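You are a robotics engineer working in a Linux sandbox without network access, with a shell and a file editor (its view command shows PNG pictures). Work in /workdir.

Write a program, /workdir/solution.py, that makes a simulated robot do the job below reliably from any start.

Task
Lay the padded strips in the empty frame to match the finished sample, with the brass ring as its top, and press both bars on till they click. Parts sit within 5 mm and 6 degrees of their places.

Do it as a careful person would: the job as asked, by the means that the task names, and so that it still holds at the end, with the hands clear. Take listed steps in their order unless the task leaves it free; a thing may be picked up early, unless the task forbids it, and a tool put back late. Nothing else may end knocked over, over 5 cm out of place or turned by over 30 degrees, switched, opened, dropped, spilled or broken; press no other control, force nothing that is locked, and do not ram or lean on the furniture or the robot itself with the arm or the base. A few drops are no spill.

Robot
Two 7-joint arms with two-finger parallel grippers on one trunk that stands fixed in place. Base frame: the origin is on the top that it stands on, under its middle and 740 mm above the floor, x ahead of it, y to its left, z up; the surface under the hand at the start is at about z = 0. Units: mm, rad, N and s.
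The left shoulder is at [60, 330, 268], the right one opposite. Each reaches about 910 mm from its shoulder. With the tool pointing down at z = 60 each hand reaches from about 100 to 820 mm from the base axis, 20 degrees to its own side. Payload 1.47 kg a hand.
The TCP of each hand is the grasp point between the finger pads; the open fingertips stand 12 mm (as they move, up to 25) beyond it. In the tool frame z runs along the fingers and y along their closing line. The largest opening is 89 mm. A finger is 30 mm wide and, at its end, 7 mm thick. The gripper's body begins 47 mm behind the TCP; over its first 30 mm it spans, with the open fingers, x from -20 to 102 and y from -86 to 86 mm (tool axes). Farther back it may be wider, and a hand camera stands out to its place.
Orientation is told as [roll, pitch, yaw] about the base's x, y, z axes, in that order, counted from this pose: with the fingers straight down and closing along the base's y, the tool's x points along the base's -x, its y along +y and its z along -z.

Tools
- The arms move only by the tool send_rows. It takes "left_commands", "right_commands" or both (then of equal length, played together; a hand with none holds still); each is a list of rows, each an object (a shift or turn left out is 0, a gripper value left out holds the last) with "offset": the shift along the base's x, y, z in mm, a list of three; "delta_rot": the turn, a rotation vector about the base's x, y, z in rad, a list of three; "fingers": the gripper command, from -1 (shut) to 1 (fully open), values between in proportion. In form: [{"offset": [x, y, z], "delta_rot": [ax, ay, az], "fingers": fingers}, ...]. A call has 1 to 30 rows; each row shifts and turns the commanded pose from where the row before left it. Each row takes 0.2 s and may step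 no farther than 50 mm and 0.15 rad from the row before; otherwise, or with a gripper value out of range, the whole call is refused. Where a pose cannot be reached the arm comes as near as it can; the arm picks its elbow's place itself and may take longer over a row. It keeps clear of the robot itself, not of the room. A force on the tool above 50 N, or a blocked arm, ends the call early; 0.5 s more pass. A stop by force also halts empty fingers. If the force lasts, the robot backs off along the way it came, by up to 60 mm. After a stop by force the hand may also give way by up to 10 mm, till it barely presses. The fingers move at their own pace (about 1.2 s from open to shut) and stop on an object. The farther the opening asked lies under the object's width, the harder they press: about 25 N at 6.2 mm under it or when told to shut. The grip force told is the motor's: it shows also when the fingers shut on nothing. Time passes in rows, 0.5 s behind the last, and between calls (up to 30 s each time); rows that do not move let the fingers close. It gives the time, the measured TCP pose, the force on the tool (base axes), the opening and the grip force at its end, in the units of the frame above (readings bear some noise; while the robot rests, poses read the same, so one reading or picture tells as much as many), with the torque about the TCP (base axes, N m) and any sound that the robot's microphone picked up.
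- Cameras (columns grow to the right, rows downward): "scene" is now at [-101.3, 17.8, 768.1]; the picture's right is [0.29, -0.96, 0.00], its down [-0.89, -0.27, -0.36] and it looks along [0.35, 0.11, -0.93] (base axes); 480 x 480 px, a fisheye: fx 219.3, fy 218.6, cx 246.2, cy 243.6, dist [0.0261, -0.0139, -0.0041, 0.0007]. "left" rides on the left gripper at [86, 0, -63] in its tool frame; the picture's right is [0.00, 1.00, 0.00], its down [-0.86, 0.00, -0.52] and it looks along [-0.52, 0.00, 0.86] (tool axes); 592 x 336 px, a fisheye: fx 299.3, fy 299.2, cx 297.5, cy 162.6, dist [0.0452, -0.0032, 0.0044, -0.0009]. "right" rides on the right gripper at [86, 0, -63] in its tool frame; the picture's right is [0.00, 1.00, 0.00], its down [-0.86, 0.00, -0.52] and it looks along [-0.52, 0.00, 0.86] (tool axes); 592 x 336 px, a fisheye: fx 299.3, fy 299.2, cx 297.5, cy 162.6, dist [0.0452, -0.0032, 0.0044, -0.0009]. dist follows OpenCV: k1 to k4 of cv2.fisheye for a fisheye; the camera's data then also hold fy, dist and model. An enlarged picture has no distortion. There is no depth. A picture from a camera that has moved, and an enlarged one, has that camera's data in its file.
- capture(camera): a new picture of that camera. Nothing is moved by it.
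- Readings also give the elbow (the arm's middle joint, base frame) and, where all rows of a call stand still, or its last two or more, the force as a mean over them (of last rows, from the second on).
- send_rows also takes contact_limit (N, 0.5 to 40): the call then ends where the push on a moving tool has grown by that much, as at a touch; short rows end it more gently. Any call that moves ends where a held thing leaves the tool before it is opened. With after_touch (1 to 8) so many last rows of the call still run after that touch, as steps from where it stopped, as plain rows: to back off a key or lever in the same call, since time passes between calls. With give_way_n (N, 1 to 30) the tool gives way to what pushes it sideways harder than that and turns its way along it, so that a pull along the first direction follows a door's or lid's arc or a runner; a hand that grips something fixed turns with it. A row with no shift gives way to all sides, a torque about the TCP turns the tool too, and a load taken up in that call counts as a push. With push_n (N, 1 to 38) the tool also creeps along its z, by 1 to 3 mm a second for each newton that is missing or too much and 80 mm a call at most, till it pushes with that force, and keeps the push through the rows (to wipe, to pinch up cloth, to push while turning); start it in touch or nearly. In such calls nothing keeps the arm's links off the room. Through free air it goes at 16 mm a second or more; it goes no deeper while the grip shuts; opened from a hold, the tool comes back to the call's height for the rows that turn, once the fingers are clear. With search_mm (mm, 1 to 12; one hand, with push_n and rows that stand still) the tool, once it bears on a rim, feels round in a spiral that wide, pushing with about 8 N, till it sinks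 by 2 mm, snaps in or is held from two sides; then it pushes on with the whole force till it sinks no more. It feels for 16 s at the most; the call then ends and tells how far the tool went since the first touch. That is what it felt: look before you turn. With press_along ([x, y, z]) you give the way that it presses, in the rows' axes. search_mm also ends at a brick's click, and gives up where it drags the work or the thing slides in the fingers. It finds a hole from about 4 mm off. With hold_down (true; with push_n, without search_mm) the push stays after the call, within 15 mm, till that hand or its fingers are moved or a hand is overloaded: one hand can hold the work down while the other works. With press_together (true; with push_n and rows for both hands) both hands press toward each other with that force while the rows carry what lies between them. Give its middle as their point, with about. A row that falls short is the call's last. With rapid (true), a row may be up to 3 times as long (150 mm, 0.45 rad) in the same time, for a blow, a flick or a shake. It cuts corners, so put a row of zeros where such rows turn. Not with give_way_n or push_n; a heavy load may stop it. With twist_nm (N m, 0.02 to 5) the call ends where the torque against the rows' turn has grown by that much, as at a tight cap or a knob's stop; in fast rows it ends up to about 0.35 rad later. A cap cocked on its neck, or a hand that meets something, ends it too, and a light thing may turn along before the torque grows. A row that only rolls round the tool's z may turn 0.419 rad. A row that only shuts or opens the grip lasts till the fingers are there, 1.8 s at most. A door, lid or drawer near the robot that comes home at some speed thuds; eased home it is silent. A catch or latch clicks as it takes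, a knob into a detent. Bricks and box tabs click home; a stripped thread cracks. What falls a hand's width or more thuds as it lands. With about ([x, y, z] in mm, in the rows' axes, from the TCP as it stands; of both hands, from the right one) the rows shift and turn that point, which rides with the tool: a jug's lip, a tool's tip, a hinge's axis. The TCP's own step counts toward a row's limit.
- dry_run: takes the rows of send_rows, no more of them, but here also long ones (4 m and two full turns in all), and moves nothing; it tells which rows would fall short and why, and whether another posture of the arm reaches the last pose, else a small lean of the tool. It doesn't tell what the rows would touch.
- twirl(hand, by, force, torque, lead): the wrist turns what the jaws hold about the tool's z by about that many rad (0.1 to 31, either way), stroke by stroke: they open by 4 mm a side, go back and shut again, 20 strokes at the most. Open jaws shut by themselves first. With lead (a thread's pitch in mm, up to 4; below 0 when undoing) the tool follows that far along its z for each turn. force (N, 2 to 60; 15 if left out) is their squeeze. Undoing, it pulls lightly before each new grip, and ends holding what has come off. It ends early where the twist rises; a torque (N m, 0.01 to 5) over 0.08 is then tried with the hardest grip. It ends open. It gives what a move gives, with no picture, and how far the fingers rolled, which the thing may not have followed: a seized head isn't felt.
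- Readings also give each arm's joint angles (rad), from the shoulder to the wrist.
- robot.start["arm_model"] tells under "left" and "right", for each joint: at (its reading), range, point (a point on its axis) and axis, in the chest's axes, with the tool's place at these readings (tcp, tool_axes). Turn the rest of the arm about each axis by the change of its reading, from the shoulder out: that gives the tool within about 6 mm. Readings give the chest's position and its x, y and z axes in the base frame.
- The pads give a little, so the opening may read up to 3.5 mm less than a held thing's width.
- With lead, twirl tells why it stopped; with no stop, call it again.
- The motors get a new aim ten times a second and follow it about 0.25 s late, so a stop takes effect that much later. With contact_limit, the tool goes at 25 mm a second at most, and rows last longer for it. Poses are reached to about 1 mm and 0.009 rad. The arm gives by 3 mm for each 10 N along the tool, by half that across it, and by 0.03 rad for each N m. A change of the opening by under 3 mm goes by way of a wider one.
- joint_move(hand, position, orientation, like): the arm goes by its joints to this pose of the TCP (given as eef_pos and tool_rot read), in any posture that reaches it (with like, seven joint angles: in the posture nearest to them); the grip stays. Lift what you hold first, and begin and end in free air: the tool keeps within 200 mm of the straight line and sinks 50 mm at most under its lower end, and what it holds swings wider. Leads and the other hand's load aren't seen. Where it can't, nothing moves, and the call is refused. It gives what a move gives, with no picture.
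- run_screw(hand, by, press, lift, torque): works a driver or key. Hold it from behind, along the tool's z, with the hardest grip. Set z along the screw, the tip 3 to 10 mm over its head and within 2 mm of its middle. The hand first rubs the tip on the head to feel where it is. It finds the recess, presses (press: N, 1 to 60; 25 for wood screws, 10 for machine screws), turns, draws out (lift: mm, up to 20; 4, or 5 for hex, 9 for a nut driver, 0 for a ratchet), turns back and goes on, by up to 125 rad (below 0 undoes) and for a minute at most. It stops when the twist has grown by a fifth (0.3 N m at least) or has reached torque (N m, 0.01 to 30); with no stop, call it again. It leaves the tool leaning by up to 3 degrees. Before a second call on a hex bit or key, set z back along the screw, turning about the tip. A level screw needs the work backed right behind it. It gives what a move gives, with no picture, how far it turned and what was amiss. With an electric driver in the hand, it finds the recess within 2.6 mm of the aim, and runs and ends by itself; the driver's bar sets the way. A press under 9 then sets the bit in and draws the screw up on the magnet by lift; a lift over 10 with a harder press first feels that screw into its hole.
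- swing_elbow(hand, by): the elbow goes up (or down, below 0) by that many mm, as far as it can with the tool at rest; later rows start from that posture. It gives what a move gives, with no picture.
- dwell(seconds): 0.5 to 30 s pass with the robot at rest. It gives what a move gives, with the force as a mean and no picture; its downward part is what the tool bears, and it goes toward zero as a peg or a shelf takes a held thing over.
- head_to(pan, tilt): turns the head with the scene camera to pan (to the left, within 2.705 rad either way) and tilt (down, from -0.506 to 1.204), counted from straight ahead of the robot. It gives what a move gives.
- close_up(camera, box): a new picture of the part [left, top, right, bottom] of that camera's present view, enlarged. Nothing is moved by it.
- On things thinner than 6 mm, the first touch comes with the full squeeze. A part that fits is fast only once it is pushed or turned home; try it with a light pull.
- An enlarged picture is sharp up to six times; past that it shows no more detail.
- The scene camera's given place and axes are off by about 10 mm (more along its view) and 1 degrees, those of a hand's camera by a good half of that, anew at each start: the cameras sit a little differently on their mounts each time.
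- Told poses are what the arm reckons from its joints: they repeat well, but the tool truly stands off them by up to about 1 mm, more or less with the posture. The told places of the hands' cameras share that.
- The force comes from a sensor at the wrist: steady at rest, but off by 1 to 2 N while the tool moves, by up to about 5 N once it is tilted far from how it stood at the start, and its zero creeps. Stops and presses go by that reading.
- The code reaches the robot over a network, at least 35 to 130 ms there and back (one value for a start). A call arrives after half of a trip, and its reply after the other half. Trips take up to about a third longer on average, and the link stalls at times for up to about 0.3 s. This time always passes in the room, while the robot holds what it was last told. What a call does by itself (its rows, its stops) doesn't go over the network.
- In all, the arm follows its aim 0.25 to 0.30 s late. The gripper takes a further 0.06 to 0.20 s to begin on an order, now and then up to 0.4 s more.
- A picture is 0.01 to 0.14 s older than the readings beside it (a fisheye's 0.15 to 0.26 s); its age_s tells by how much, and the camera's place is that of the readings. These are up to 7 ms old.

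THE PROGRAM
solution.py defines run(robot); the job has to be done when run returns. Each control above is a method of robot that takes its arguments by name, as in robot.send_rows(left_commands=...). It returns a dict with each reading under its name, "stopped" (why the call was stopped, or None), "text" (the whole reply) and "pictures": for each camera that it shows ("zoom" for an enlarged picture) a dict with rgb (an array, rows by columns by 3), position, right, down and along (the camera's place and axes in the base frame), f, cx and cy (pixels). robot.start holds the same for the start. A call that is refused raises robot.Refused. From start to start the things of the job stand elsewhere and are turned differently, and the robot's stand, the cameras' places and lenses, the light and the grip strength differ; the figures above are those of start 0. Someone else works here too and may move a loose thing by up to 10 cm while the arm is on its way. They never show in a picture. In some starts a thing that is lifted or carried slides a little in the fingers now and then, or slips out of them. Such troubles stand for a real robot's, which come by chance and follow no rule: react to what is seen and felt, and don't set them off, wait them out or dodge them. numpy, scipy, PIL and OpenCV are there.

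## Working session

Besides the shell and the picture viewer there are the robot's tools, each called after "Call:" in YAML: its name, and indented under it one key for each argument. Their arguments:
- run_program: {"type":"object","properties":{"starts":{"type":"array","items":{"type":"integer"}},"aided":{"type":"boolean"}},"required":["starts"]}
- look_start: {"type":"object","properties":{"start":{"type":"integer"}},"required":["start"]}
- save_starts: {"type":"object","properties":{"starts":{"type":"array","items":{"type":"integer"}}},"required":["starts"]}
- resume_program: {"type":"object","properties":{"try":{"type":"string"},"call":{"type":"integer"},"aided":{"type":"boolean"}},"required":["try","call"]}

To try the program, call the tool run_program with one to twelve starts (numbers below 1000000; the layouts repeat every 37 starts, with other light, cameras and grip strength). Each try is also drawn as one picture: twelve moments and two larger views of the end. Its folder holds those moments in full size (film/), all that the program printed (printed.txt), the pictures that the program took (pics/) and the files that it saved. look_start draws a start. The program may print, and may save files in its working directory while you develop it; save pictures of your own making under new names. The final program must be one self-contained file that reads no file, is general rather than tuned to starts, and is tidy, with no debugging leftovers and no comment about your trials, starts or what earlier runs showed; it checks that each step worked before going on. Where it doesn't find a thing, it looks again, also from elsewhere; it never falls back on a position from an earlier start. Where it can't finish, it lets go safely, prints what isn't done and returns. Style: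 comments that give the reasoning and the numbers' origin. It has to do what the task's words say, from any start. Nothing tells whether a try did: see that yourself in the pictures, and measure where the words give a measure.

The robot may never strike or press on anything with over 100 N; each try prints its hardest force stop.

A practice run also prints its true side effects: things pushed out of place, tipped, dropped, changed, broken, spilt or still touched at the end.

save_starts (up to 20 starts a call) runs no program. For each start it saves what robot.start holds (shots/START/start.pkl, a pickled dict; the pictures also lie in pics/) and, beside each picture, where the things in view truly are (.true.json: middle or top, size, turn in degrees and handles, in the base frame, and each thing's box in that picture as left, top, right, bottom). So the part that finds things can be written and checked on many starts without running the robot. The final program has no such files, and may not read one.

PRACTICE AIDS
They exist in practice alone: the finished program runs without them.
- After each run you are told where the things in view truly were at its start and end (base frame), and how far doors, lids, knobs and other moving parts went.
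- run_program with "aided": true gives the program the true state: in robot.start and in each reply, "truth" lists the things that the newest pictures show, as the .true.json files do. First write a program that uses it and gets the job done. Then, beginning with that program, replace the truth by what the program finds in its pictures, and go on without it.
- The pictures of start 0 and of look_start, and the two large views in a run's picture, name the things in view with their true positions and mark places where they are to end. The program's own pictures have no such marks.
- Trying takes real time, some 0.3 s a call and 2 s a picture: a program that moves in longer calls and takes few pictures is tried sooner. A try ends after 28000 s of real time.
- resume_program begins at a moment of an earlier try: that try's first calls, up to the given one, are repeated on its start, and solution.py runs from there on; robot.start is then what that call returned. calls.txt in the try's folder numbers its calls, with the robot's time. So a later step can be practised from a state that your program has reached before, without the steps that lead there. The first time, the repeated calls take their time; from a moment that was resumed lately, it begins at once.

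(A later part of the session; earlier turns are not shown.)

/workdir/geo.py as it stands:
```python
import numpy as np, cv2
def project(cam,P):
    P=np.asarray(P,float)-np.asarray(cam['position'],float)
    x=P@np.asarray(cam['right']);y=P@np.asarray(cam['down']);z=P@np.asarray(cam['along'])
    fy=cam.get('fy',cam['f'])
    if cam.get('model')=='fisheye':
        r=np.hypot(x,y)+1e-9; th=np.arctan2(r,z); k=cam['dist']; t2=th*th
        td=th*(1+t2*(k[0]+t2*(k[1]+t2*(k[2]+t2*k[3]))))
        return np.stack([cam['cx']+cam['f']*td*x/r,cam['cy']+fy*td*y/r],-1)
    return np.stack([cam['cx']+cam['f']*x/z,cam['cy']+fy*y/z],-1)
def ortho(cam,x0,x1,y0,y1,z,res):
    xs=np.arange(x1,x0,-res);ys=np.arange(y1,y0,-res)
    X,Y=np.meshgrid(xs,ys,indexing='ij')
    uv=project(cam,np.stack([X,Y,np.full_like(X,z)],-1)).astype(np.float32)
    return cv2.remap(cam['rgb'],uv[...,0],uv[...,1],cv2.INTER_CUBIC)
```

Call:
run_program:
  starts: [0,1,2,3,4,5,6,7,8,9,10,11]
  aided: true

```text
start 0: the program ran to its end; ended at 27 s after 24 calls; force stops 0; side effects: none; picture: runs/011_start0/film.png
truly, at the start (base frame, mm): patchwork frame middle [355.0, 225.0, 11.0], turned -91.0 degrees; long padded strip middle [592.0, 559.0, 9.0], turned -131.0 degrees; short padded strip middle [260.0, 447.0, 17.0], turned 169.0 degrees; short padded strip middle [293.0, 633.0, 17.0], turned -11.0 degrees; short padded strip middle [165.0, 275.0, 9.0], turned 121.0 degrees; long padded strip middle [167.0, 506.0, 9.0], turned -94.0 degrees; short padded strip middle [195.0, 377.0, 12.0], turned -145.0 degrees; short padded strip middle [380.0, 433.0, 17.0], turned 99.0 degrees; long padded strip middle [298.0, 553.0, 17.0], turned -39.0 degrees; short padded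 strip middle [437.0, 552.0, 17.0], turned -90.0 degrees; padded square middle [437.0, 428.0, 17.0], turned -90.0 degrees; short padded strip middle [149.0, -28.0, 13.0], turned -5.0 degrees; long padded strip middle [68.0, 164.0, 9.0], turned 141.0 degrees; long padded strip middle [293.0, -8.0, 17.0], turned -90.0 degrees; short padded strip middle [422.0, -57.0, 17.0], turned -13.0 degrees; long padded strip middle [397.0, -161.0, 17.0], turned -4.0 degrees
truly, at the end (base frame, mm): patchwork frame middle [355.0, 225.0, 11.0], turned -91.0 degrees; long padded strip middle [592.0, 559.0, 9.0], turned -131.0 degrees; short padded strip middle [260.0, 447.0, 17.0], turned 169.0 degrees; short padded strip middle [293.0, 633.0, 17.0], turned -11.0 degrees; short padded strip middle [165.0, 275.0, 9.0], turned 121.0 degrees; long padded strip middle [167.0, 506.0, 9.0], turned -94.0 degrees; short padded strip middle [195.0, 377.0, 12.0], turned -145.0 degrees; short padded strip middle [380.0, 433.0, 17.0], turned 99.0 degrees; long padded strip middle [298.0, 553.0, 17.0], turned -39.0 degrees; short padded strip middle [437.0, 552.0, 17.0], turned -90.0 degrees; padded square middle [437.0, 428.0, 17.0], turned -90.0 degrees; short padded strip middle [149.0, -28.0, 13.0], turned -5.0 degrees; long padded strip middle [68.0, 164.0, 9.0], turned 141.0 degrees; long padded strip middle [293.0, -8.0, 17.0], turned -90.0 degrees; short padded strip middle [422.0, -57.0, 17.0], turned -13.0 degrees; long padded strip middle [397.0, -161.0, 17.0], turned -4.0 degrees

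start 1: the program ran to its end; ended at 29 s after 24 calls; force stops 0; side effects: none; picture: runs/011_start1/film.png
truly, at the start (base frame, mm): patchwork frame middle [366.0, 230.0, 11.0], turned -90.0 degrees; long padded strip middle [245.0, 552.0, 17.0], turned -90.0 degrees; short padded strip middle [425.0, 422.0, 17.0], turned -163.0 degrees; short padded strip middle [293.0, 582.0, 17.0], turned -90.0 degrees; short padded strip middle [281.0, 398.0, 17.0], turned -47.0 degrees; long padded strip middle [343.0, 587.0, 17.0], turned -93.0 degrees; short padded strip middle [389.0, 663.0, 17.0], turned -77.0 degrees; short padded strip middle [138.0, 459.0, 9.0], turned 76.0 degrees; long padded strip middle [429.0, 503.0, 17.0], turned -105.0 degrees; short padded strip middle [611.0, 482.0, 9.0], turned 109.0 degrees; padded square middle [199.0, 245.0, 9.0], turned 116.0 degrees; short padded strip middle [245.0, -18.0, 17.0], turned -90.0 degrees; long padded strip middle [337.0, -44.0, 17.0], turned -176.0 degrees; long padded strip middle [144.0, 107.0, 9.0], turned 40.0 degrees; short padded strip middle [572.0, -21.0, 9.0], turned -174.0 degrees; long padded strip middle [113.0, -87.0, 9.0], turned 90.0 degrees
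truly, at the end (base frame, mm): patchwork frame middle [366.0, 230.0, 11.0], turned -90.0 degrees; long padded strip middle [245.0, 552.0, 17.0], turned -90.0 degrees; short padded strip middle [425.0, 422.0, 17.0], turned -163.0 degrees; short padded strip middle [293.0, 582.0, 17.0], turned -90.0 degrees; short padded strip middle [281.0, 398.0, 17.0], turned -47.0 degrees; long padded strip middle [343.0, 587.0, 17.0], turned -93.0 degrees; short padded strip middle [389.0, 663.0, 17.0], turned -77.0 degrees; short padded strip middle [138.0, 459.0, 9.0], turned 76.0 degrees; long padded strip middle [429.0, 503.0, 17.0], turned -105.0 degrees; short padded strip middle [611.0, 482.0, 9.0], turned 109.0 degrees; padded square middle [199.0, 245.0, 9.0], turned 116.0 degrees; short padded strip middle [245.0, -18.0, 17.0], turned -90.0 degrees; long padded strip middle [337.0, -44.0, 17.0], turned -176.0 degrees; long padded strip middle [144.0, 107.0, 9.0], turned 40.0 degrees; short padded strip middle [572.0, -21.0, 9.0], turned -174.0 degrees; long padded strip middle [113.0, -87.0, 9.0], turned 90.0 degrees

start 2: the program ran to its end; ended at 28 s after 24 calls; force stops 0; side effects: none; picture: runs/011_start2/film.png
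truly, at the start (base frame, mm): patchwork frame middle [367.0, -170.0, 11.0], turned -90.0 degrees; long padded strip middle [245.0, 152.0, 17.0], turned -90.0 degrees; short padded strip middle [156.0, -108.0, 9.0], turned 170.0 degrees; short padded strip middle [289.0, 236.0, 17.0], turned 103.0 degrees; short padded strip middle [452.0, -44.0, 10.0], turned 6.0 degrees; long padded strip middle [341.0, 162.0, 17.0], turned -90.0 degrees; short padded strip middle [121.0, 160.0, 9.0], turned 49.0 degrees; short padded strip middle [433.0, 273.0, 15.0], turned 171.0 degrees; long padded strip middle [622.0, 66.0, 9.0], turned 65.0 degrees; short padded strip middle [437.0, 152.0, 17.0], turned -90.0 degrees; padded square middle [138.0, -6.0, 9.0], turned 18.0 degrees; short padded strip middle [226.0, -424.0, 17.0], turned 173.0 degrees; long padded strip middle [400.0, -577.0, 17.0], turned 103.0 degrees; long padded strip middle [60.0, -513.0, 9.0], turned -62.0 degrees; short padded strip middle [542.0, -456.0, 14.0], turned -180.0 degrees; long padded strip middle [352.0, -378.0, 17.0], turned -92.0 degrees
truly, at the end (base frame, mm): patchwork frame middle [367.0, -170.0, 11.0], turned -90.0 degrees; long padded strip middle [245.0, 152.0, 17.0], turned -90.0 degrees; short padded strip middle [156.0, -108.0, 9.0], turned 170.0 degrees; short padded strip middle [289.0, 236.0, 17.0], turned 103.0 degrees; short padded strip middle [452.0, -44.0, 10.0], turned 6.0 degrees; long padded strip middle [341.0, 162.0, 17.0], turned -90.0 degrees; short padded strip middle [121.0, 160.0, 9.0], turned 49.0 degrees; short padded strip middle [433.0, 273.0, 15.0], turned 171.0 degrees; long padded strip middle [622.0, 66.0, 9.0], turned 65.0 degrees; short padded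 strip middle [437.0, 152.0, 17.0], turned -90.0 degrees; padded square middle [138.0, -6.0, 9.0], turned 18.0 degrees; short padded strip middle [226.0, -424.0, 17.0], turned 173.0 degrees; long padded strip middle [400.0, -577.0, 17.0], turned 103.0 degrees; long padded strip middle [60.0, -513.0, 9.0], turned -62.0 degrees; short padded strip middle [542.0, -456.0, 14.0], turned -180.0 degrees; long padded strip middle [352.0, -378.0, 17.0], turned -92.0 degrees

start 3: the program ran to its end; ended at 29 s after 24 calls; force stops 0; side effects: none; picture: runs/011_start3/film.png
truly, at the start (base frame, mm): patchwork frame middle [361.0, 259.0, 11.0], turned -94.0 degrees; long padded strip middle [142.0, 486.0, 9.0], turned 142.0 degrees; short padded strip middle [437.0, 701.0, 17.0], turned 110.0 degrees; short padded strip middle [208.0, 661.0, 16.0], turned -134.0 degrees; short padded strip middle [295.0, 477.0, 17.0], turned -87.0 degrees; long padded strip middle [337.0, 593.0, 17.0], turned -87.0 degrees; short padded strip middle [153.0, 234.0, 9.0], turned -37.0 degrees; short padded strip middle [383.0, 616.0, 17.0], turned -87.0 degrees; long padded strip middle [458.0, 446.0, 17.0], turned 23.0 degrees; short padded strip middle [433.0, 589.0, 17.0], turned -87.0 degrees; padded square middle [306.0, 712.0, 13.0], turned -12.0 degrees; short padded strip middle [199.0, -58.0, 15.0], turned 59.0 degrees; long padded strip middle [379.0, -161.0, 17.0], turned -81.0 degrees; long padded strip middle [293.0, -8.0, 17.0], turned -90.0 degrees; short padded strip middle [567.0, 21.0, 9.0], turned -134.0 degrees; long padded strip middle [211.0, -264.0, 9.0], turned -179.0 degrees
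truly, at the end (base frame, mm): patchwork frame middle [361.0, 259.0, 11.0], turned -94.0 degrees; long padded strip middle [142.0, 486.0, 9.0], turned 142.0 degrees; short padded strip middle [437.0, 701.0, 17.0], turned 110.0 degrees; short padded strip middle [208.0, 661.0, 16.0], turned -134.0 degrees; short padded strip middle [295.0, 477.0, 17.0], turned -87.0 degrees; long padded strip middle [337.0, 593.0, 17.0], turned -87.0 degrees; short padded strip middle [153.0, 234.0, 9.0], turned -37.0 degrees; short padded strip middle [383.0, 616.0, 17.0], turned -87.0 degrees; long padded strip middle [458.0, 446.0, 17.0], turned 23.0 degrees; short padded strip middle [433.0, 589.0, 17.0], turned -87.0 degrees; padded square middle [306.0, 712.0, 13.0], turned -12.0 degrees; short padded strip middle [199.0, -58.0, 15.0], turned 59.0 degrees; long padded strip middle [379.0, -161.0, 17.0], turned -81.0 degrees; long padded strip middle [293.0, -8.0, 17.0], turned -90.0 degrees; short padded strip middle [567.0, 21.0, 9.0], turned -134.0 degrees; long padded strip middle [211.0, -264.0, 9.0], turned -179.0 degrees

start 4: the program ran to its end; ended at 27 s after 24 calls; force stops 0; side effects: none; picture: runs/011_start4/film.png
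truly, at the start (base frame, mm): patchwork frame middle [359.0, 237.0, 11.0], turned -92.0 degrees; long padded strip middle [245.0, 552.0, 17.0], turned -90.0 degrees; short padded strip middle [186.0, 610.0, 9.0], turned 127.0 degrees; short padded strip middle [193.0, 433.0, 9.0], turned -91.0 degrees; short padded strip middle [419.0, 574.0, 17.0], turned 66.0 degrees; long padded strip middle [341.0, 562.0, 17.0], turned -90.0 degrees; short padded strip middle [152.0, 247.0, 9.0], turned -172.0 degrees; short padded strip middle [655.0, 471.0, 9.0], turned 175.0 degrees; long padded strip middle [117.0, 575.0, 9.0], turned 64.0 degrees; short padded strip middle [540.0, 564.0, 15.0], turned 19.0 degrees; padded square middle [290.0, 555.0, 17.0], turned -65.0 degrees; short padded strip middle [152.0, -163.0, 9.0], turned 99.0 degrees; long padded strip middle [239.0, -268.0, 9.0], turned -42.0 degrees; long padded strip middle [326.0, 53.0, 17.0], turned -4.0 degrees; short padded strip middle [141.0, 92.0, 9.0], turned 6.0 degrees; long padded strip middle [540.0, -42.0, 10.0], turned 102.0 degrees
truly, at the end (base frame, mm): patchwork frame middle [359.0, 237.0, 11.0], turned -92.0 degrees; long padded strip middle [245.0, 552.0, 17.0], turned -90.0 degrees; short padded strip middle [193.0, 433.0, 9.0], turned -91.0 degrees; short padded strip middle [419.0, 574.0, 17.0], turned 66.0 degrees; long padded strip middle [341.0, 562.0, 17.0], turned -90.0 degrees; short padded strip middle [152.0, 247.0, 9.0], turned -172.0 degrees; short padded strip middle [655.0, 471.0, 9.0], turned 175.0 degrees; short padded strip middle [540.0, 564.0, 15.0], turned 19.0 degrees; padded square middle [290.0, 555.0, 17.0], turned -65.0 degrees; short padded strip middle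 [152.0, -163.0, 9.0], turned 99.0 degrees; long padded strip middle [239.0, -268.0, 9.0], turned -42.0 degrees; long padded strip middle [326.0, 53.0, 17.0], turned -4.0 degrees; short padded strip middle [141.0, 92.0, 9.0], turned 6.0 degrees; long padded strip middle [540.0, -42.0, 10.0], turned 102.0 degrees; long padded strip middle [348.0, -243.0, 13.0], turned -44.0 degrees; long padded strip middle [382.0, 6.0, 17.0], turned -173.0 degrees

start 5: the program ran to its end; ended at 28 s after 24 calls; force stops 0; side effects: none; picture: runs/011_start5/film.png
truly, at the start (base frame, mm): patchwork frame middle [372.0, 224.0, 11.0], turned -89.0 degrees; long padded strip middle [230.0, 642.0, 17.0], turned 86.0 degrees; short padded strip middle [173.0, 405.0, 9.0], turned -94.0 degrees; short padded strip middle [293.0, 582.0, 17.0], turned -90.0 degrees; short padded strip middle [137.0, 616.0, 9.0], turned 154.0 degrees; long padded strip middle [341.0, 562.0, 17.0], turned -90.0 degrees; short padded strip middle [162.0, 217.0, 9.0], turned 65.0 degrees; short padded strip middle [389.0, 582.0, 17.0], turned -90.0 degrees; long padded strip middle [427.0, 404.0, 17.0], turned 117.0 degrees; short padded strip middle [437.0, 552.0, 17.0], turned -90.0 degrees; padded square middle [586.0, 394.0, 9.0], turned -87.0 degrees; short padded strip middle [199.0, 1.0, 15.0], turned 52.0 degrees; long padded strip middle [168.0, -262.0, 9.0], turned 48.0 degrees; long padded strip middle [293.0, -8.0, 17.0], turned -90.0 degrees; short padded strip middle [163.0, -133.0, 9.0], turned 108.0 degrees; long padded strip middle [525.0, -138.0, 15.0], turned -111.0 degrees
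truly, at the end (base frame, mm): patchwork frame middle [372.0, 224.0, 11.0], turned -89.0 degrees; long padded strip middle [230.0, 642.0, 17.0], turned 86.0 degrees; short padded strip middle [173.0, 405.0, 9.0], turned -94.0 degrees; short padded strip middle [293.0, 582.0, 17.0], turned -90.0 degrees; long padded strip middle [341.0, 562.0, 17.0], turned -90.0 degrees; short padded strip middle [162.0, 217.0, 9.0], turned 65.0 degrees; short padded strip middle [389.0, 582.0, 17.0], turned -90.0 degrees; long padded strip middle [427.0, 404.0, 17.0], turned 117.0 degrees; short padded strip middle [437.0, 552.0, 17.0], turned -90.0 degrees; padded square middle [586.0, 394.0, 9.0], turned -87.0 degrees; short padded strip middle [199.0, 1.0, 15.0], turned 52.0 degrees; long padded strip middle [168.0, -262.0, 9.0], turned 48.0 degrees; long padded strip middle [293.0, -8.0, 17.0], turned -90.0 degrees; short padded strip middle [163.0, -133.0, 9.0], turned 108.0 degrees; long padded strip middle [525.0, -138.0, 15.0], turned -111.0 degrees; long padded strip middle [370.0, -125.0, 17.0], turned 56.0 degrees

start 6: the program ran to its end; ended at 30 s after 24 calls; force stops 0; side effects: none; picture: runs/011_start6/film.png
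truly, at the start (base frame, mm): patchwork frame middle [382.0, -170.0, 11.0], turned -90.0 degrees; long padded strip middle [157.0, 125.0, 14.0], turned -1.0 degrees; short padded strip middle [260.0, 227.0, 17.0], turned -179.0 degrees; short padded strip middle [138.0, 176.0, 9.0], turned -177.0 degrees; short padded strip middle [150.0, 47.0, 9.0], turned -155.0 degrees; long padded strip middle [347.0, 172.0, 17.0], turned -91.0 degrees; short padded strip middle [177.0, -219.0, 9.0], turned -25.0 degrees; short padded strip middle [409.0, 203.0, 17.0], turned 116.0 degrees; long padded strip middle [121.0, -78.0, 9.0], turned 171.0 degrees; short padded strip middle [302.0, 135.0, 17.0], turned 88.0 degrees; padded square middle [415.0, 27.0, 17.0], turned -8.0 degrees; short padded strip middle [241.0, -660.0, 14.0], turned 80.0 degrees; long padded strip middle [179.0, -396.0, 9.0], turned 128.0 degrees; long padded strip middle [527.0, -463.0, 14.0], turned -76.0 degrees; short padded strip middle [448.0, -658.0, 9.0], turned 140.0 degrees; long padded strip middle [272.0, -372.0, 17.0], turned 101.0 degrees
truly, at the end (base frame, mm): patchwork frame middle [382.0, -170.0, 11.0], turned -90.0 degrees; long padded strip middle [157.0, 125.0, 14.0], turned -1.0 degrees; short padded strip middle [260.0, 227.0, 17.0], turned -179.0 degrees; short padded strip middle [138.0, 176.0, 9.0], turned -177.0 degrees; short padded strip middle [150.0, 47.0, 9.0], turned -155.0 degrees; long padded strip middle [347.0, 172.0, 17.0], turned -91.0 degrees; short padded strip middle [177.0, -219.0, 9.0], turned -25.0 degrees; short padded strip middle [409.0, 203.0, 17.0], turned 116.0 degrees; long padded strip middle [121.0, -78.0, 9.0], turned 171.0 degrees; short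 padded strip middle [302.0, 135.0, 17.0], turned 88.0 degrees; padded square middle [415.0, 27.0, 17.0], turned -8.0 degrees; short padded strip middle [241.0, -660.0, 14.0], turned 80.0 degrees; long padded strip middle [179.0, -396.0, 9.0], turned 128.0 degrees; long padded strip middle [527.0, -463.0, 14.0], turned -76.0 degrees; short padded strip middle [448.0, -658.0, 9.0], turned 140.0 degrees; long padded strip middle [272.0, -372.0, 17.0], turned 101.0 degrees

start 7: the program ran to its end; ended at 30 s after 24 calls; force stops 0; side effects: none; picture: runs/011_start7/film.png
truly, at the start (base frame, mm): patchwork frame middle [354.0, -278.0, 11.0], turned -88.0 degrees; long padded strip middle [193.0, -47.0, 9.0], turned -89.0 degrees; short padded strip middle [142.0, -258.0, 9.0], turned 152.0 degrees; short padded strip middle [279.0, 150.0, 17.0], turned 72.0 degrees; short padded strip middle [140.0, -12.0, 9.0], turned -84.0 degrees; long padded strip middle [341.0, 62.0, 17.0], turned -90.0 degrees; short padded strip middle [260.0, 35.0, 17.0], turned 12.0 degrees; short padded strip middle [389.0, 82.0, 17.0], turned -90.0 degrees; long padded strip middle [245.0, -78.0, 17.0], turned 105.0 degrees; short padded strip middle [638.0, -78.0, 9.0], turned -137.0 degrees; padded square middle [419.0, -61.0, 17.0], turned 13.0 degrees; short padded strip middle [274.0, -500.0, 17.0], turned -62.0 degrees; long padded strip middle [373.0, -449.0, 17.0], turned 54.0 degrees; long padded strip middle [335.0, -731.0, 15.0], turned -98.0 degrees; short padded strip middle [168.0, -436.0, 9.0], turned -43.0 degrees; long padded strip middle [153.0, -558.0, 9.0], turned -48.0 degrees
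truly, at the end (base frame, mm): patchwork frame middle [354.0, -278.0, 11.0], turned -88.0 degrees; long padded strip middle [193.0, -47.0, 9.0], turned -89.0 degrees; short padded strip middle [142.0, -258.0, 9.0], turned 152.0 degrees; short padded strip middle [279.0, 150.0, 17.0], turned 72.0 degrees; short padded strip middle [140.0, -12.0, 9.0], turned -84.0 degrees; long padded strip middle [341.0, 62.0, 17.0], turned -90.0 degrees; short padded strip middle [260.0, 35.0, 17.0], turned 12.0 degrees; short padded strip middle [389.0, 82.0, 17.0], turned -90.0 degrees; long padded strip middle [245.0, -78.0, 17.0], turned 105.0 degrees; short padded strip middle [638.0, -78.0, 9.0], turned -137.0 degrees; padded square middle [419.0, -61.0, 17.0], turned 13.0 degrees; short padded strip middle [274.0, -500.0, 17.0], turned -62.0 degrees; long padded strip middle [373.0, -449.0, 17.0], turned 54.0 degrees; long padded strip middle [335.0, -731.0, 15.0], turned -98.0 degrees; short padded strip middle [168.0, -436.0, 9.0], turned -43.0 degrees; long padded strip middle [153.0, -558.0, 9.0], turned -48.0 degrees

start 8: the program ran to its end; ended at 28 s after 24 calls; force stops 0; side effects: none; picture: runs/011_start8/film.png
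truly, at the start (base frame, mm): patchwork frame middle [367.0, 137.0, 11.0], turned -89.0 degrees; long padded strip middle [241.0, 458.0, 17.0], turned -87.0 degrees; short padded strip middle [281.0, 267.0, 10.0], turned -9.0 degrees; short padded strip middle [288.0, 490.0, 17.0], turned -87.0 degrees; short padded strip middle [295.0, 356.0, 17.0], turned -87.0 degrees; long padded strip middle [433.0, 447.0, 17.0], turned -83.0 degrees; short padded strip middle [442.0, 576.0, 17.0], turned 7.0 degrees; long padded strip middle [176.0, 87.0, 9.0], turned -124.0 degrees; short padded strip middle [382.0, 415.0, 17.0], turned 96.0 degrees; padded square middle [153.0, 329.0, 9.0], turned -52.0 degrees; short padded strip middle [216.0, -81.0, 16.0], turned -98.0 degrees; long padded strip middle [481.0, 5.0, 10.0], turned 178.0 degrees; long padded strip middle [347.0, -230.0, 17.0], turned 146.0 degrees; short padded strip middle [404.0, -334.0, 10.0], turned -160.0 degrees; long padded strip middle [89.0, 3.0, 9.0], turned 103.0 degrees; long padded strip middle [291.0, -386.0, 9.0], turned 48.0 degrees
truly, at the end (base frame, mm): patchwork frame middle [367.0, 137.0, 11.0], turned -89.0 degrees; long padded strip middle [241.0, 458.0, 17.0], turned -87.0 degrees; short padded strip middle [281.0, 267.0, 10.0], turned -9.0 degrees; short padded strip middle [288.0, 490.0, 17.0], turned -87.0 degrees; short padded strip middle [295.0, 356.0, 17.0], turned -87.0 degrees; long padded strip middle [433.0, 447.0, 17.0], turned -83.0 degrees; short padded strip middle [442.0, 576.0, 17.0], turned 7.0 degrees; long padded strip middle [176.0, 87.0, 9.0], turned -124.0 degrees; short padded strip middle [382.0, 415.0, 17.0], turned 96.0 degrees; padded square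 middle [153.0, 329.0, 9.0], turned -52.0 degrees; short padded strip middle [216.0, -81.0, 16.0], turned -98.0 degrees; long padded strip middle [481.0, 5.0, 10.0], turned 178.0 degrees; long padded strip middle [347.0, -230.0, 17.0], turned 146.0 degrees; short padded strip middle [404.0, -334.0, 10.0], turned -160.0 degrees; long padded strip middle [89.0, 3.0, 9.0], turned 103.0 degrees; long padded strip middle [291.0, -386.0, 9.0], turned 48.0 degrees

start 9: the program ran to its end; ended at 27 s after 24 calls; force stops 0; side effects: none; picture: runs/011_start9/film.png
truly, at the start (base frame, mm): patchwork frame middle [347.0, -171.0, 11.0], turned -94.0 degrees; long padded strip middle [245.0, 152.0, 17.0], turned -90.0 degrees; short padded strip middle [96.0, -167.0, 9.0], turned -113.0 degrees; short padded strip middle [397.0, 11.0, 17.0], turned -31.0 degrees; short padded strip middle [621.0, 97.0, 9.0], turned 151.0 degrees; long padded strip middle [325.0, 147.0, 17.0], turned 106.0 degrees; short padded strip middle [562.0, -9.0, 9.0], turned 82.0 degrees; short padded strip middle [389.0, 182.0, 17.0], turned -90.0 degrees; long padded strip middle [122.0, 50.0, 9.0], turned -106.0 degrees; short padded strip middle [437.0, 152.0, 17.0], turned -90.0 degrees; padded square middle [629.0, 174.0, 9.0], turned 8.0 degrees; short padded strip middle [248.0, -437.0, 17.0], turned -89.0 degrees; long padded strip middle [156.0, -443.0, 9.0], turned -12.0 degrees; long padded strip middle [132.0, -562.0, 9.0], turned 101.0 degrees; short padded strip middle [579.0, -385.0, 9.0], turned 77.0 degrees; long padded strip middle [303.0, -666.0, 14.0], turned 109.0 degrees
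truly, at the end (base frame, mm): patchwork frame middle [347.0, -171.0, 11.0], turned -94.0 degrees; long padded strip middle [245.0, 152.0, 17.0], turned -90.0 degrees; short padded strip middle [96.0, -167.0, 9.0], turned -113.0 degrees; short padded strip middle [397.0, 11.0, 17.0], turned -31.0 degrees; short padded strip middle [621.0, 97.0, 9.0], turned 151.0 degrees; long padded strip middle [325.0, 147.0, 17.0], turned 106.0 degrees; short padded strip middle [562.0, -9.0, 9.0], turned 82.0 degrees; short padded strip middle [389.0, 182.0, 17.0], turned -90.0 degrees; long padded strip middle [122.0, 50.0, 9.0], turned -106.0 degrees; short padded strip middle [437.0, 152.0, 17.0], turned -90.0 degrees; padded square middle [629.0, 174.0, 9.0], turned 8.0 degrees; short padded strip middle [248.0, -437.0, 17.0], turned -89.0 degrees; long padded strip middle [156.0, -443.0, 9.0], turned -12.0 degrees; long padded strip middle [132.0, -562.0, 9.0], turned 101.0 degrees; short padded strip middle [579.0, -385.0, 9.0], turned 77.0 degrees; long padded strip middle [303.0, -666.0, 14.0], turned 109.0 degrees

start 10: the program ran to its end; ended at 29 s after 24 calls; force stops 0; side effects: none; picture: runs/011_start10/film.png
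truly, at the start (base frame, mm): patchwork frame middle [383.0, -165.0, 11.0], turned -88.0 degrees; long padded strip middle [299.0, 31.0, 17.0], turned -7.0 degrees; short padded strip middle [289.0, 211.0, 17.0], turned 86.0 degrees; short padded strip middle [274.0, 276.0, 9.0], turned 180.0 degrees; short padded strip middle [139.0, 47.0, 9.0], turned -75.0 degrees; long padded strip middle [341.0, 162.0, 17.0], turned -90.0 degrees; short padded strip middle [667.0, 5.0, 9.0], turned -43.0 degrees; short padded strip middle [389.0, 182.0, 17.0], turned -90.0 degrees; long padded strip middle [570.0, 190.0, 9.0], turned -13.0 degrees; short padded strip middle [437.0, 152.0, 17.0], turned -90.0 degrees; padded square middle [110.0, -81.0, 9.0], turned -128.0 degrees; short padded strip middle [217.0, -409.0, 16.0], turned 103.0 degrees; long padded strip middle [151.0, -583.0, 9.0], turned 138.0 degrees; long padded strip middle [207.0, -147.0, 9.0], turned 87.0 degrees; short padded strip middle [44.0, -452.0, 9.0], turned -48.0 degrees; long padded strip middle [459.0, -339.0, 17.0], turned 152.0 degrees
truly, at the end (base frame, mm): patchwork frame middle [383.0, -165.0, 11.0], turned -88.0 degrees; long padded strip middle [299.0, 31.0, 17.0], turned -7.0 degrees; short padded strip middle [289.0, 211.0, 17.0], turned 86.0 degrees; short padded strip middle [274.0, 276.0, 9.0], turned 180.0 degrees; short padded strip middle [139.0, 47.0, 9.0], turned -75.0 degrees; long padded strip middle [341.0, 162.0, 17.0], turned -90.0 degrees; short padded strip middle [667.0, 5.0, 9.0], turned -43.0 degrees; short padded strip middle [389.0, 182.0, 17.0], turned -90.0 degrees; long padded strip middle [570.0, 190.0, 9.0], turned -13.0 degrees; short padded strip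 middle [437.0, 152.0, 17.0], turned -90.0 degrees; padded square middle [110.0, -81.0, 9.0], turned -128.0 degrees; short padded strip middle [217.0, -409.0, 16.0], turned 103.0 degrees; long padded strip middle [151.0, -583.0, 9.0], turned 138.0 degrees; long padded strip middle [207.0, -147.0, 9.0], turned 87.0 degrees; short padded strip middle [44.0, -452.0, 9.0], turned -48.0 degrees; long padded strip middle [459.0, -339.0, 17.0], turned 152.0 degrees

start 11: the program ran to its end; ended at 28 s after 24 calls; force stops 0; side effects: none; picture: runs/011_start11/film.png
truly, at the start (base frame, mm): patchwork frame middle [366.0, 130.0, 11.0], turned -90.0 degrees; long padded strip middle [247.0, 540.0, 17.0], turned 116.0 degrees; short padded strip middle [244.0, 356.0, 17.0], turned 55.0 degrees; short padded strip middle [142.0, 408.0, 9.0], turned 14.0 degrees; short padded strip middle [300.0, 301.0, 17.0], turned 87.0 degrees; long padded strip middle [341.0, 462.0, 17.0], turned -90.0 degrees; short padded strip middle [180.0, 56.0, 9.0], turned 113.0 degrees; short padded strip middle [389.0, 482.0, 17.0], turned -90.0 degrees; long padded strip middle [427.0, 329.0, 17.0], turned 153.0 degrees; short padded strip middle [599.0, 414.0, 9.0], turned 134.0 degrees; padded square middle [201.0, 229.0, 9.0], turned 114.0 degrees; short padded strip middle [181.0, -188.0, 14.0], turned 149.0 degrees; long padded strip middle [240.0, -342.0, 10.0], turned 35.0 degrees; long padded strip middle [563.0, -44.0, 14.0], turned 157.0 degrees; short padded strip middle [293.0, -160.0, 17.0], turned -75.0 degrees; long padded strip middle [386.0, -103.0, 17.0], turned -89.0 degrees
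truly, at the end (base frame, mm): patchwork frame middle [366.0, 130.0, 11.0], turned -90.0 degrees; long padded strip middle [247.0, 540.0, 17.0], turned 116.0 degrees; short padded strip middle [244.0, 356.0, 17.0], turned 55.0 degrees; short padded strip middle [142.0, 408.0, 9.0], turned 14.0 degrees; short padded strip middle [300.0, 301.0, 17.0], turned 87.0 degrees; long padded strip middle [341.0, 462.0, 17.0], turned -90.0 degrees; short padded strip middle [180.0, 56.0, 9.0], turned 113.0 degrees; short padded strip middle [389.0, 482.0, 17.0], turned -90.0 degrees; long padded strip middle [427.0, 329.0, 17.0], turned 153.0 degrees; short padded strip middle [599.0, 414.0, 9.0], turned 134.0 degrees; padded square middle [201.0, 229.0, 9.0], turned 114.0 degrees; short padded strip middle [181.0, -188.0, 14.0], turned 149.0 degrees; long padded strip middle [240.0, -342.0, 10.0], turned 35.0 degrees; long padded strip middle [563.0, -44.0, 14.0], turned 157.0 degrees; short padded strip middle [293.0, -160.0, 17.0], turned -75.0 degrees; long padded strip middle [386.0, -103.0, 17.0], turned -89.0 degrees
```

```bash
cd /workdir; ls runs | tail -12; cat runs/01[1-9]*/printed.txt runs/02*/printed.txt | cut -c1-200 | head -20
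```

```text
011_start0
011_start1
011_start10
011_start11
011_start2
011_start3
011_start4
011_start5
011_start6
011_start7
011_start8
011_start9cat: 'runs/02*/printed.txt': No such file or directory
```

```bash
cd /workdir; cat > dev.py <<'E'
import json,glob,os,cv2,numpy as np,pickle
def pics(d,pat='*'):
    out=[]
    for f in sorted(glob.glob(f'{d}/pics/{pat}.png')):
        c=json.load(open(f[:-4]+'.json')); c={k:(np.array(v) if isinstance(v,list) else v) for k,v in c.items()}
        c['rgb']=cv2.imread(f)[...,::-1].copy(); c['file']=os.path.basename(f); out.append(c)
    return out
def truth(s):
    T={}
    for c in ['scene','left','right']:
        for x in json.load(open(f'shots/{s%37}/pics/000_{c}.true.json'))['things']: T[(x['name'],tuple(x['centre']))]=x
    return list(T.values())
COL={32:'yellow',52:None,72:None}
def colour_of(t):
    L=int(t['size'][0]); n=t['name']
    if 'square' in n: return 'red'
    if 'frame' in n: return None
    short={32:'yellow',52:'green',72:'cream',92:'orange',112:'pink',132:'blue',152:'white',172:'teal'}
    long={52:'yellow',72:'green',92:'cream',112:'orange',132:'pink',152:'blue',172:'white',192:'teal'}
    return short[L] if 'short' in n else long[L]
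def sheet(ims,n,name='v/a.png',scale=1):
    h=max(i.shape[0] for i in ims);w=max(i.shape[1] for i in ims)
    ims=[np.pad(i,((0,h-i.shape[0]),(0,w-i.shape[1]),(0,0))) for i in ims]
    while len(ims)%n: ims.append(ims[0]*0)
    s=np.vstack([np.hstack(ims[i:i+n]) for i in range(0,len(ims),n)])
    if scale!=1: s=cv2.resize(s,None,fx=scale,fy=scale,interpolation=cv2.INTER_AREA)
    cv2.imwrite(name,s[...,::-1])
E
python3 - <<'E'
from dev import *
ims=[]
for s in [2,7,8]:
    ims+=[p['rgb'] for p in pics(f'runs/011_start{s}','*zoom')]
sheet(ims,4,scale=0.8)
E
```

```text
(no output)
```

View /workdir/v/a.png

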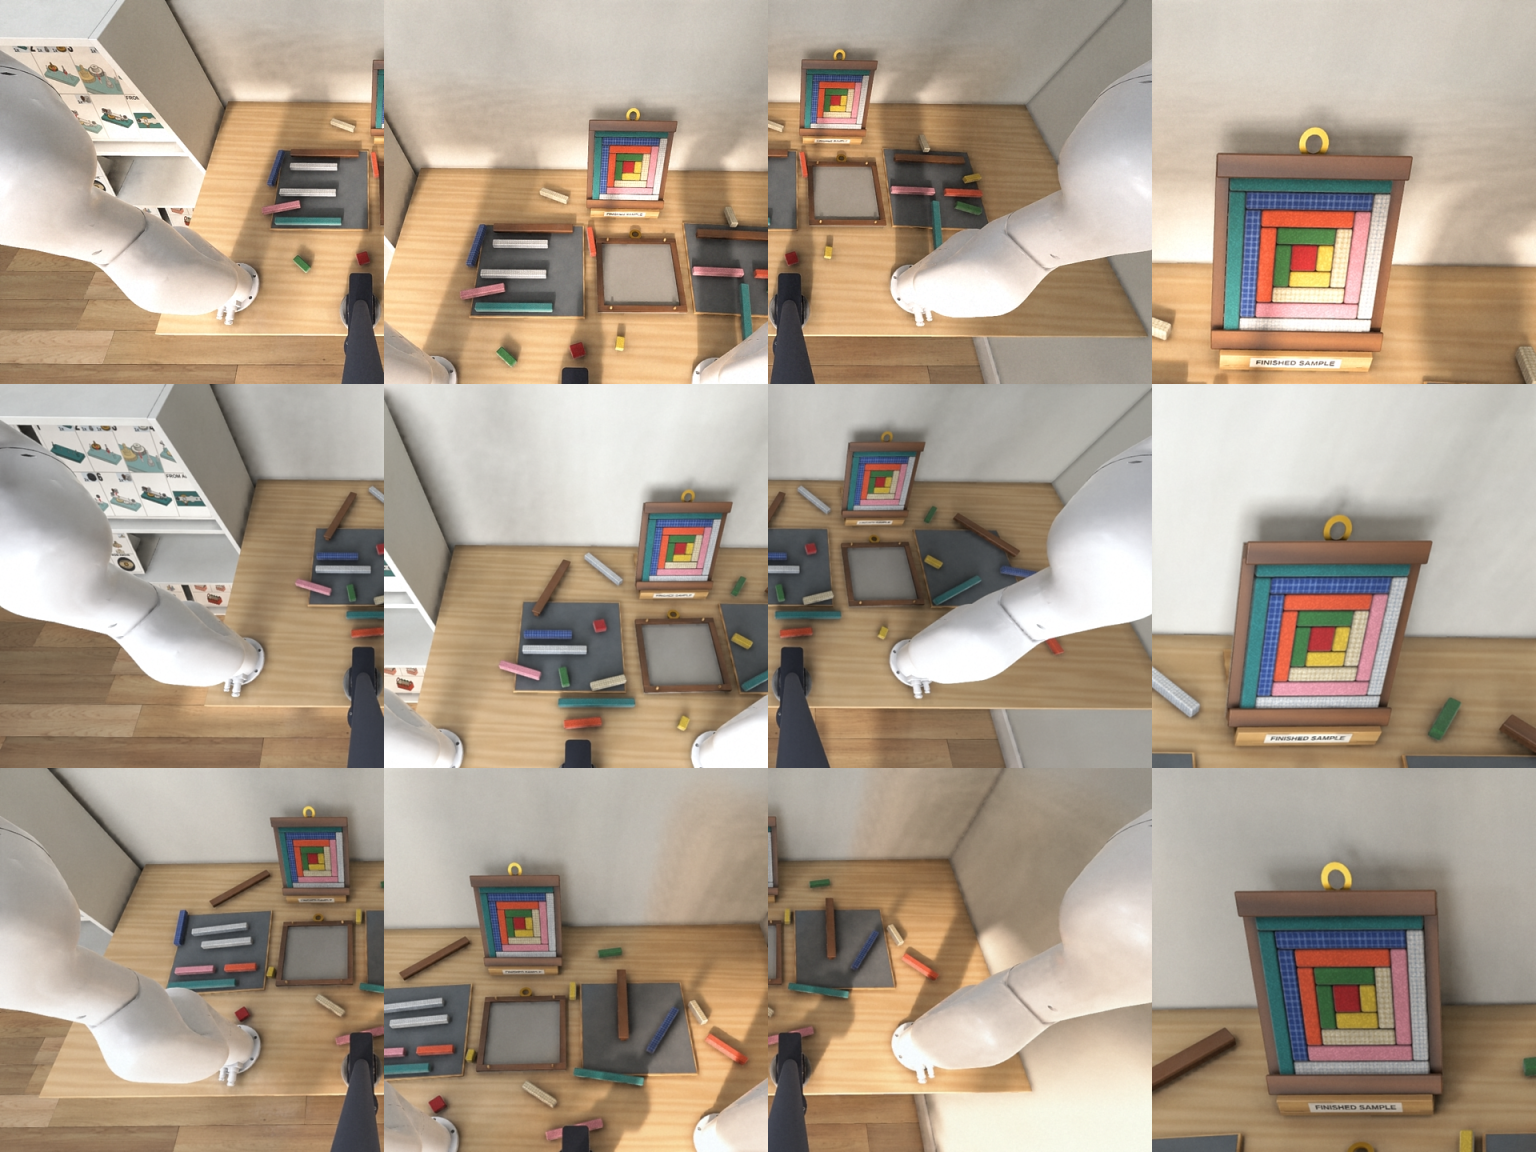

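```bash
cd /workdir; python3 - <<'E'
from dev import *
ims=[]
for s in [0,2,4,7,8,11]:
    p=pics(f'runs/011_start{s}','*zoom')[3]['rgb']
    ims+=[cv2.resize(p[170:460,70:360],None,fx=1.6,fy=1.6,interpolation=cv2.INTER_CUBIC)]
sheet(ims,3)
E
```

```text
(no output)
```

View /workdir/v/a.png

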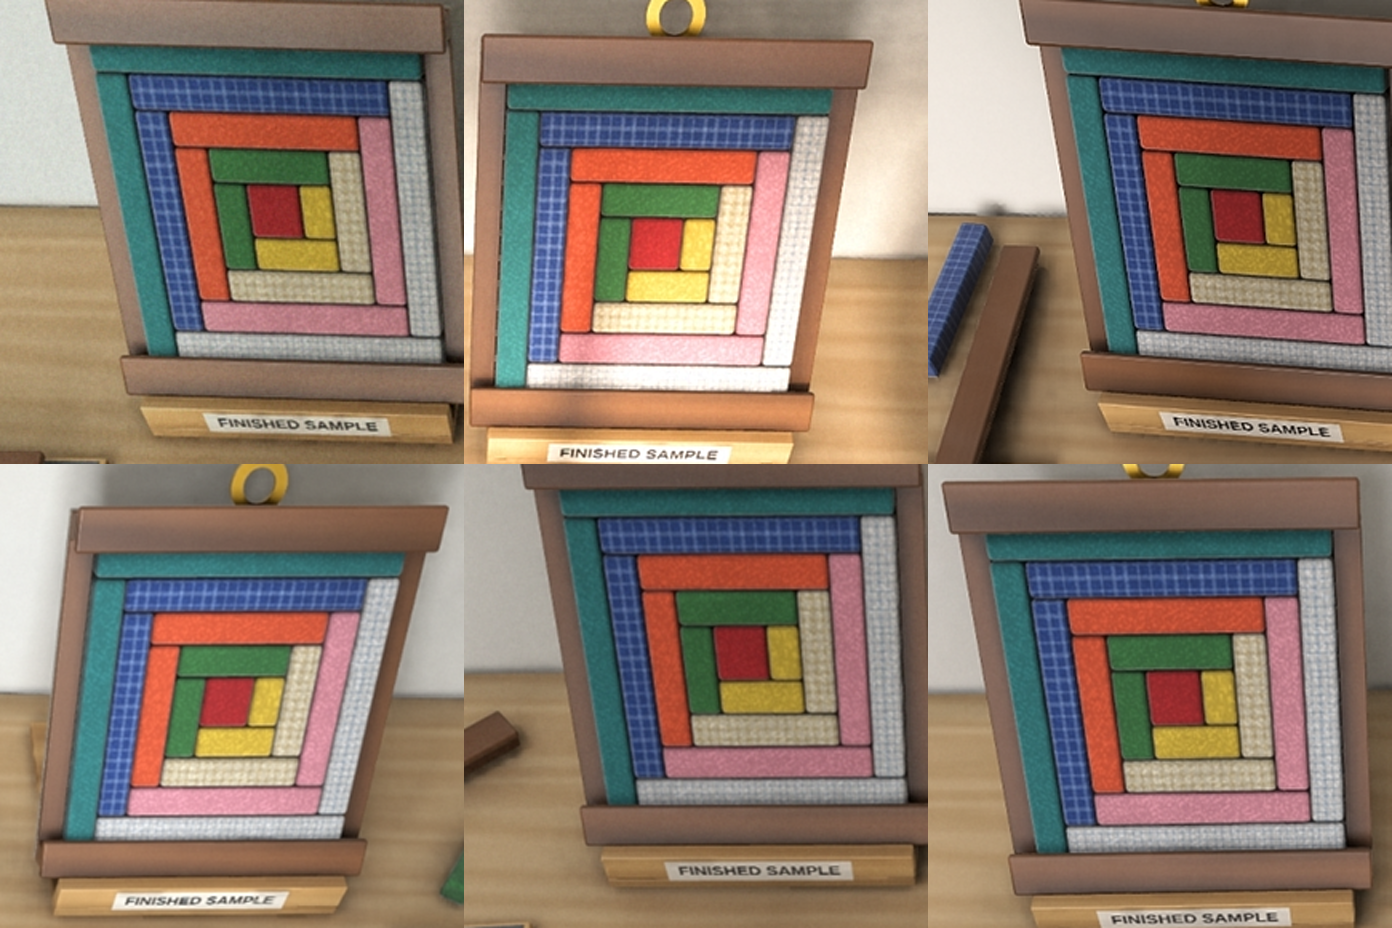

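```bash
cd /workdir; cat > t_col.py <<'E'
from dev import *
from geo import *
import collections
D=collections.defaultdict(list)
def feat(rgb):
    l=np.log(rgb.astype(np.float32)+6); return np.stack([l[...,0]-l[...,1],l[...,2]-l[...,1],l[...,1]],-1)
W=[]
for s in range(37):
    for p in pics(f'shots/{s}'):
        n=p['file'][4:-4]
        T=json.load(open(f'shots/{s}/pics/000_{n}.true.json'))['things']
        fr=[t for t in truth(s) if 'frame' in t['name']][0]['centre']
        F=feat(cv2.GaussianBlur(p['rgb'],(0,0),0.7)); H,Wd=F.shape[:2]
        X,Y=np.meshgrid(np.arange(0,700,10.),np.arange(-550,550,10.)+fr[1])
        uv=project(p,np.stack([X,Y,0*X],-1)).reshape(-1,2).round().astype(int); ok=(uv>=0).all(1)&(uv[:,0]<Wd)&(uv[:,1]<H)
        f=F[uv[ok,1],uv[ok,0]]; m=(f[:,1]<-0.2)&(f[:,1]>-0.8)&(f[:,0]>0.03)&(f[:,0]<0.45)
        w=np.median(f[m],0); W.append(w)
        D['wood']+=list((f[m]-w)[::40])
        if n=='scene': continue
        for t in T:
            if 'box' not in t: continue
            b=t['box']
            if b[0]<0 or b[1]<0 or b[2]>=Wd or b[3]>=200: continue
            u,v=(b[0]+b[2])//2,(b[1]+b[3])//2
            c=colour_of(t) or 'felt'
            D[c]+=list((F[v-2:v+3:2,u-2:u+3:2]-w).reshape(-1,3))
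print('wood abs',np.percentile(W,[0,10,50,90,100],axis=0).round(2).T)
im=np.full((900,1100,3),255,np.uint8)
cols=dict(red=(200,0,0),yellow=(220,200,0),green=(0,160,0),cream=(255,0,255),orange=(255,120,0),pink=(255,150,190),blue=(0,0,255),white=(0,200,255),teal=(0,120,120),wood=(140,100,40),felt=(0,0,0))
for k,v in D.items():
    v=np.array(v); print(k,len(v),np.percentile(v,[5,50,95],axis=0).T.round(2).tolist())
    for a,b,l in v: cv2.circle(im,(int(550+a*350),int(600-b*350)),1,cols[k],-1)
sheet([im],1,scale=0.8)
E
python3 t_col.py
```

```text
wood abs [[ 0.13  0.15  0.19  0.24  0.29]
 [-0.4  -0.35 -0.3  -0.24 -0.21]
 [ 4.57  4.71  4.85  5.06  5.23]]
wood 7362 [[-0.03, 0.0, 0.12], [-0.05, 0.0, 0.06], [-0.59, 0.0, 0.29]]
white 324 [[-0.21, -0.19, -0.17], [0.27, 0.29, 0.31], [0.16, 0.36, 0.49]]
red 198 [[0.54, 0.78, 0.9], [0.27, 0.3, 0.33], [-1.17, -0.77, -0.47]]
blue 297 [[-0.45, -0.4, -0.34], [0.64, 0.71, 0.78], [-1.02, -0.41, -0.18]]
cream 324 [[-0.14, -0.12, -0.09], [0.08, 0.13, 0.16], [-0.21, 0.23, 0.41]]
pink 288 [[0.18, 0.21, 0.24], [0.34, 0.36, 0.38], [-0.34, -0.12, 0.1]]
yellow 171 [[-0.05, -0.02, -0.01], [-0.64, -0.56, -0.38], [-0.17, 0.1, 0.34]]
green 135 [[-0.68, -0.6, -0.45], [-0.2, -0.13, 0.0], [-0.81, -0.19, -0.02]]
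orange 99 [[0.39, 0.61, 0.66], [-0.06, -0.03, 0.1], [-0.74, -0.41, -0.19]]
teal 81 [[-0.84, -0.78, -0.66], [0.26, 0.29, 0.3], [-0.56, -0.24, -0.09]]
```

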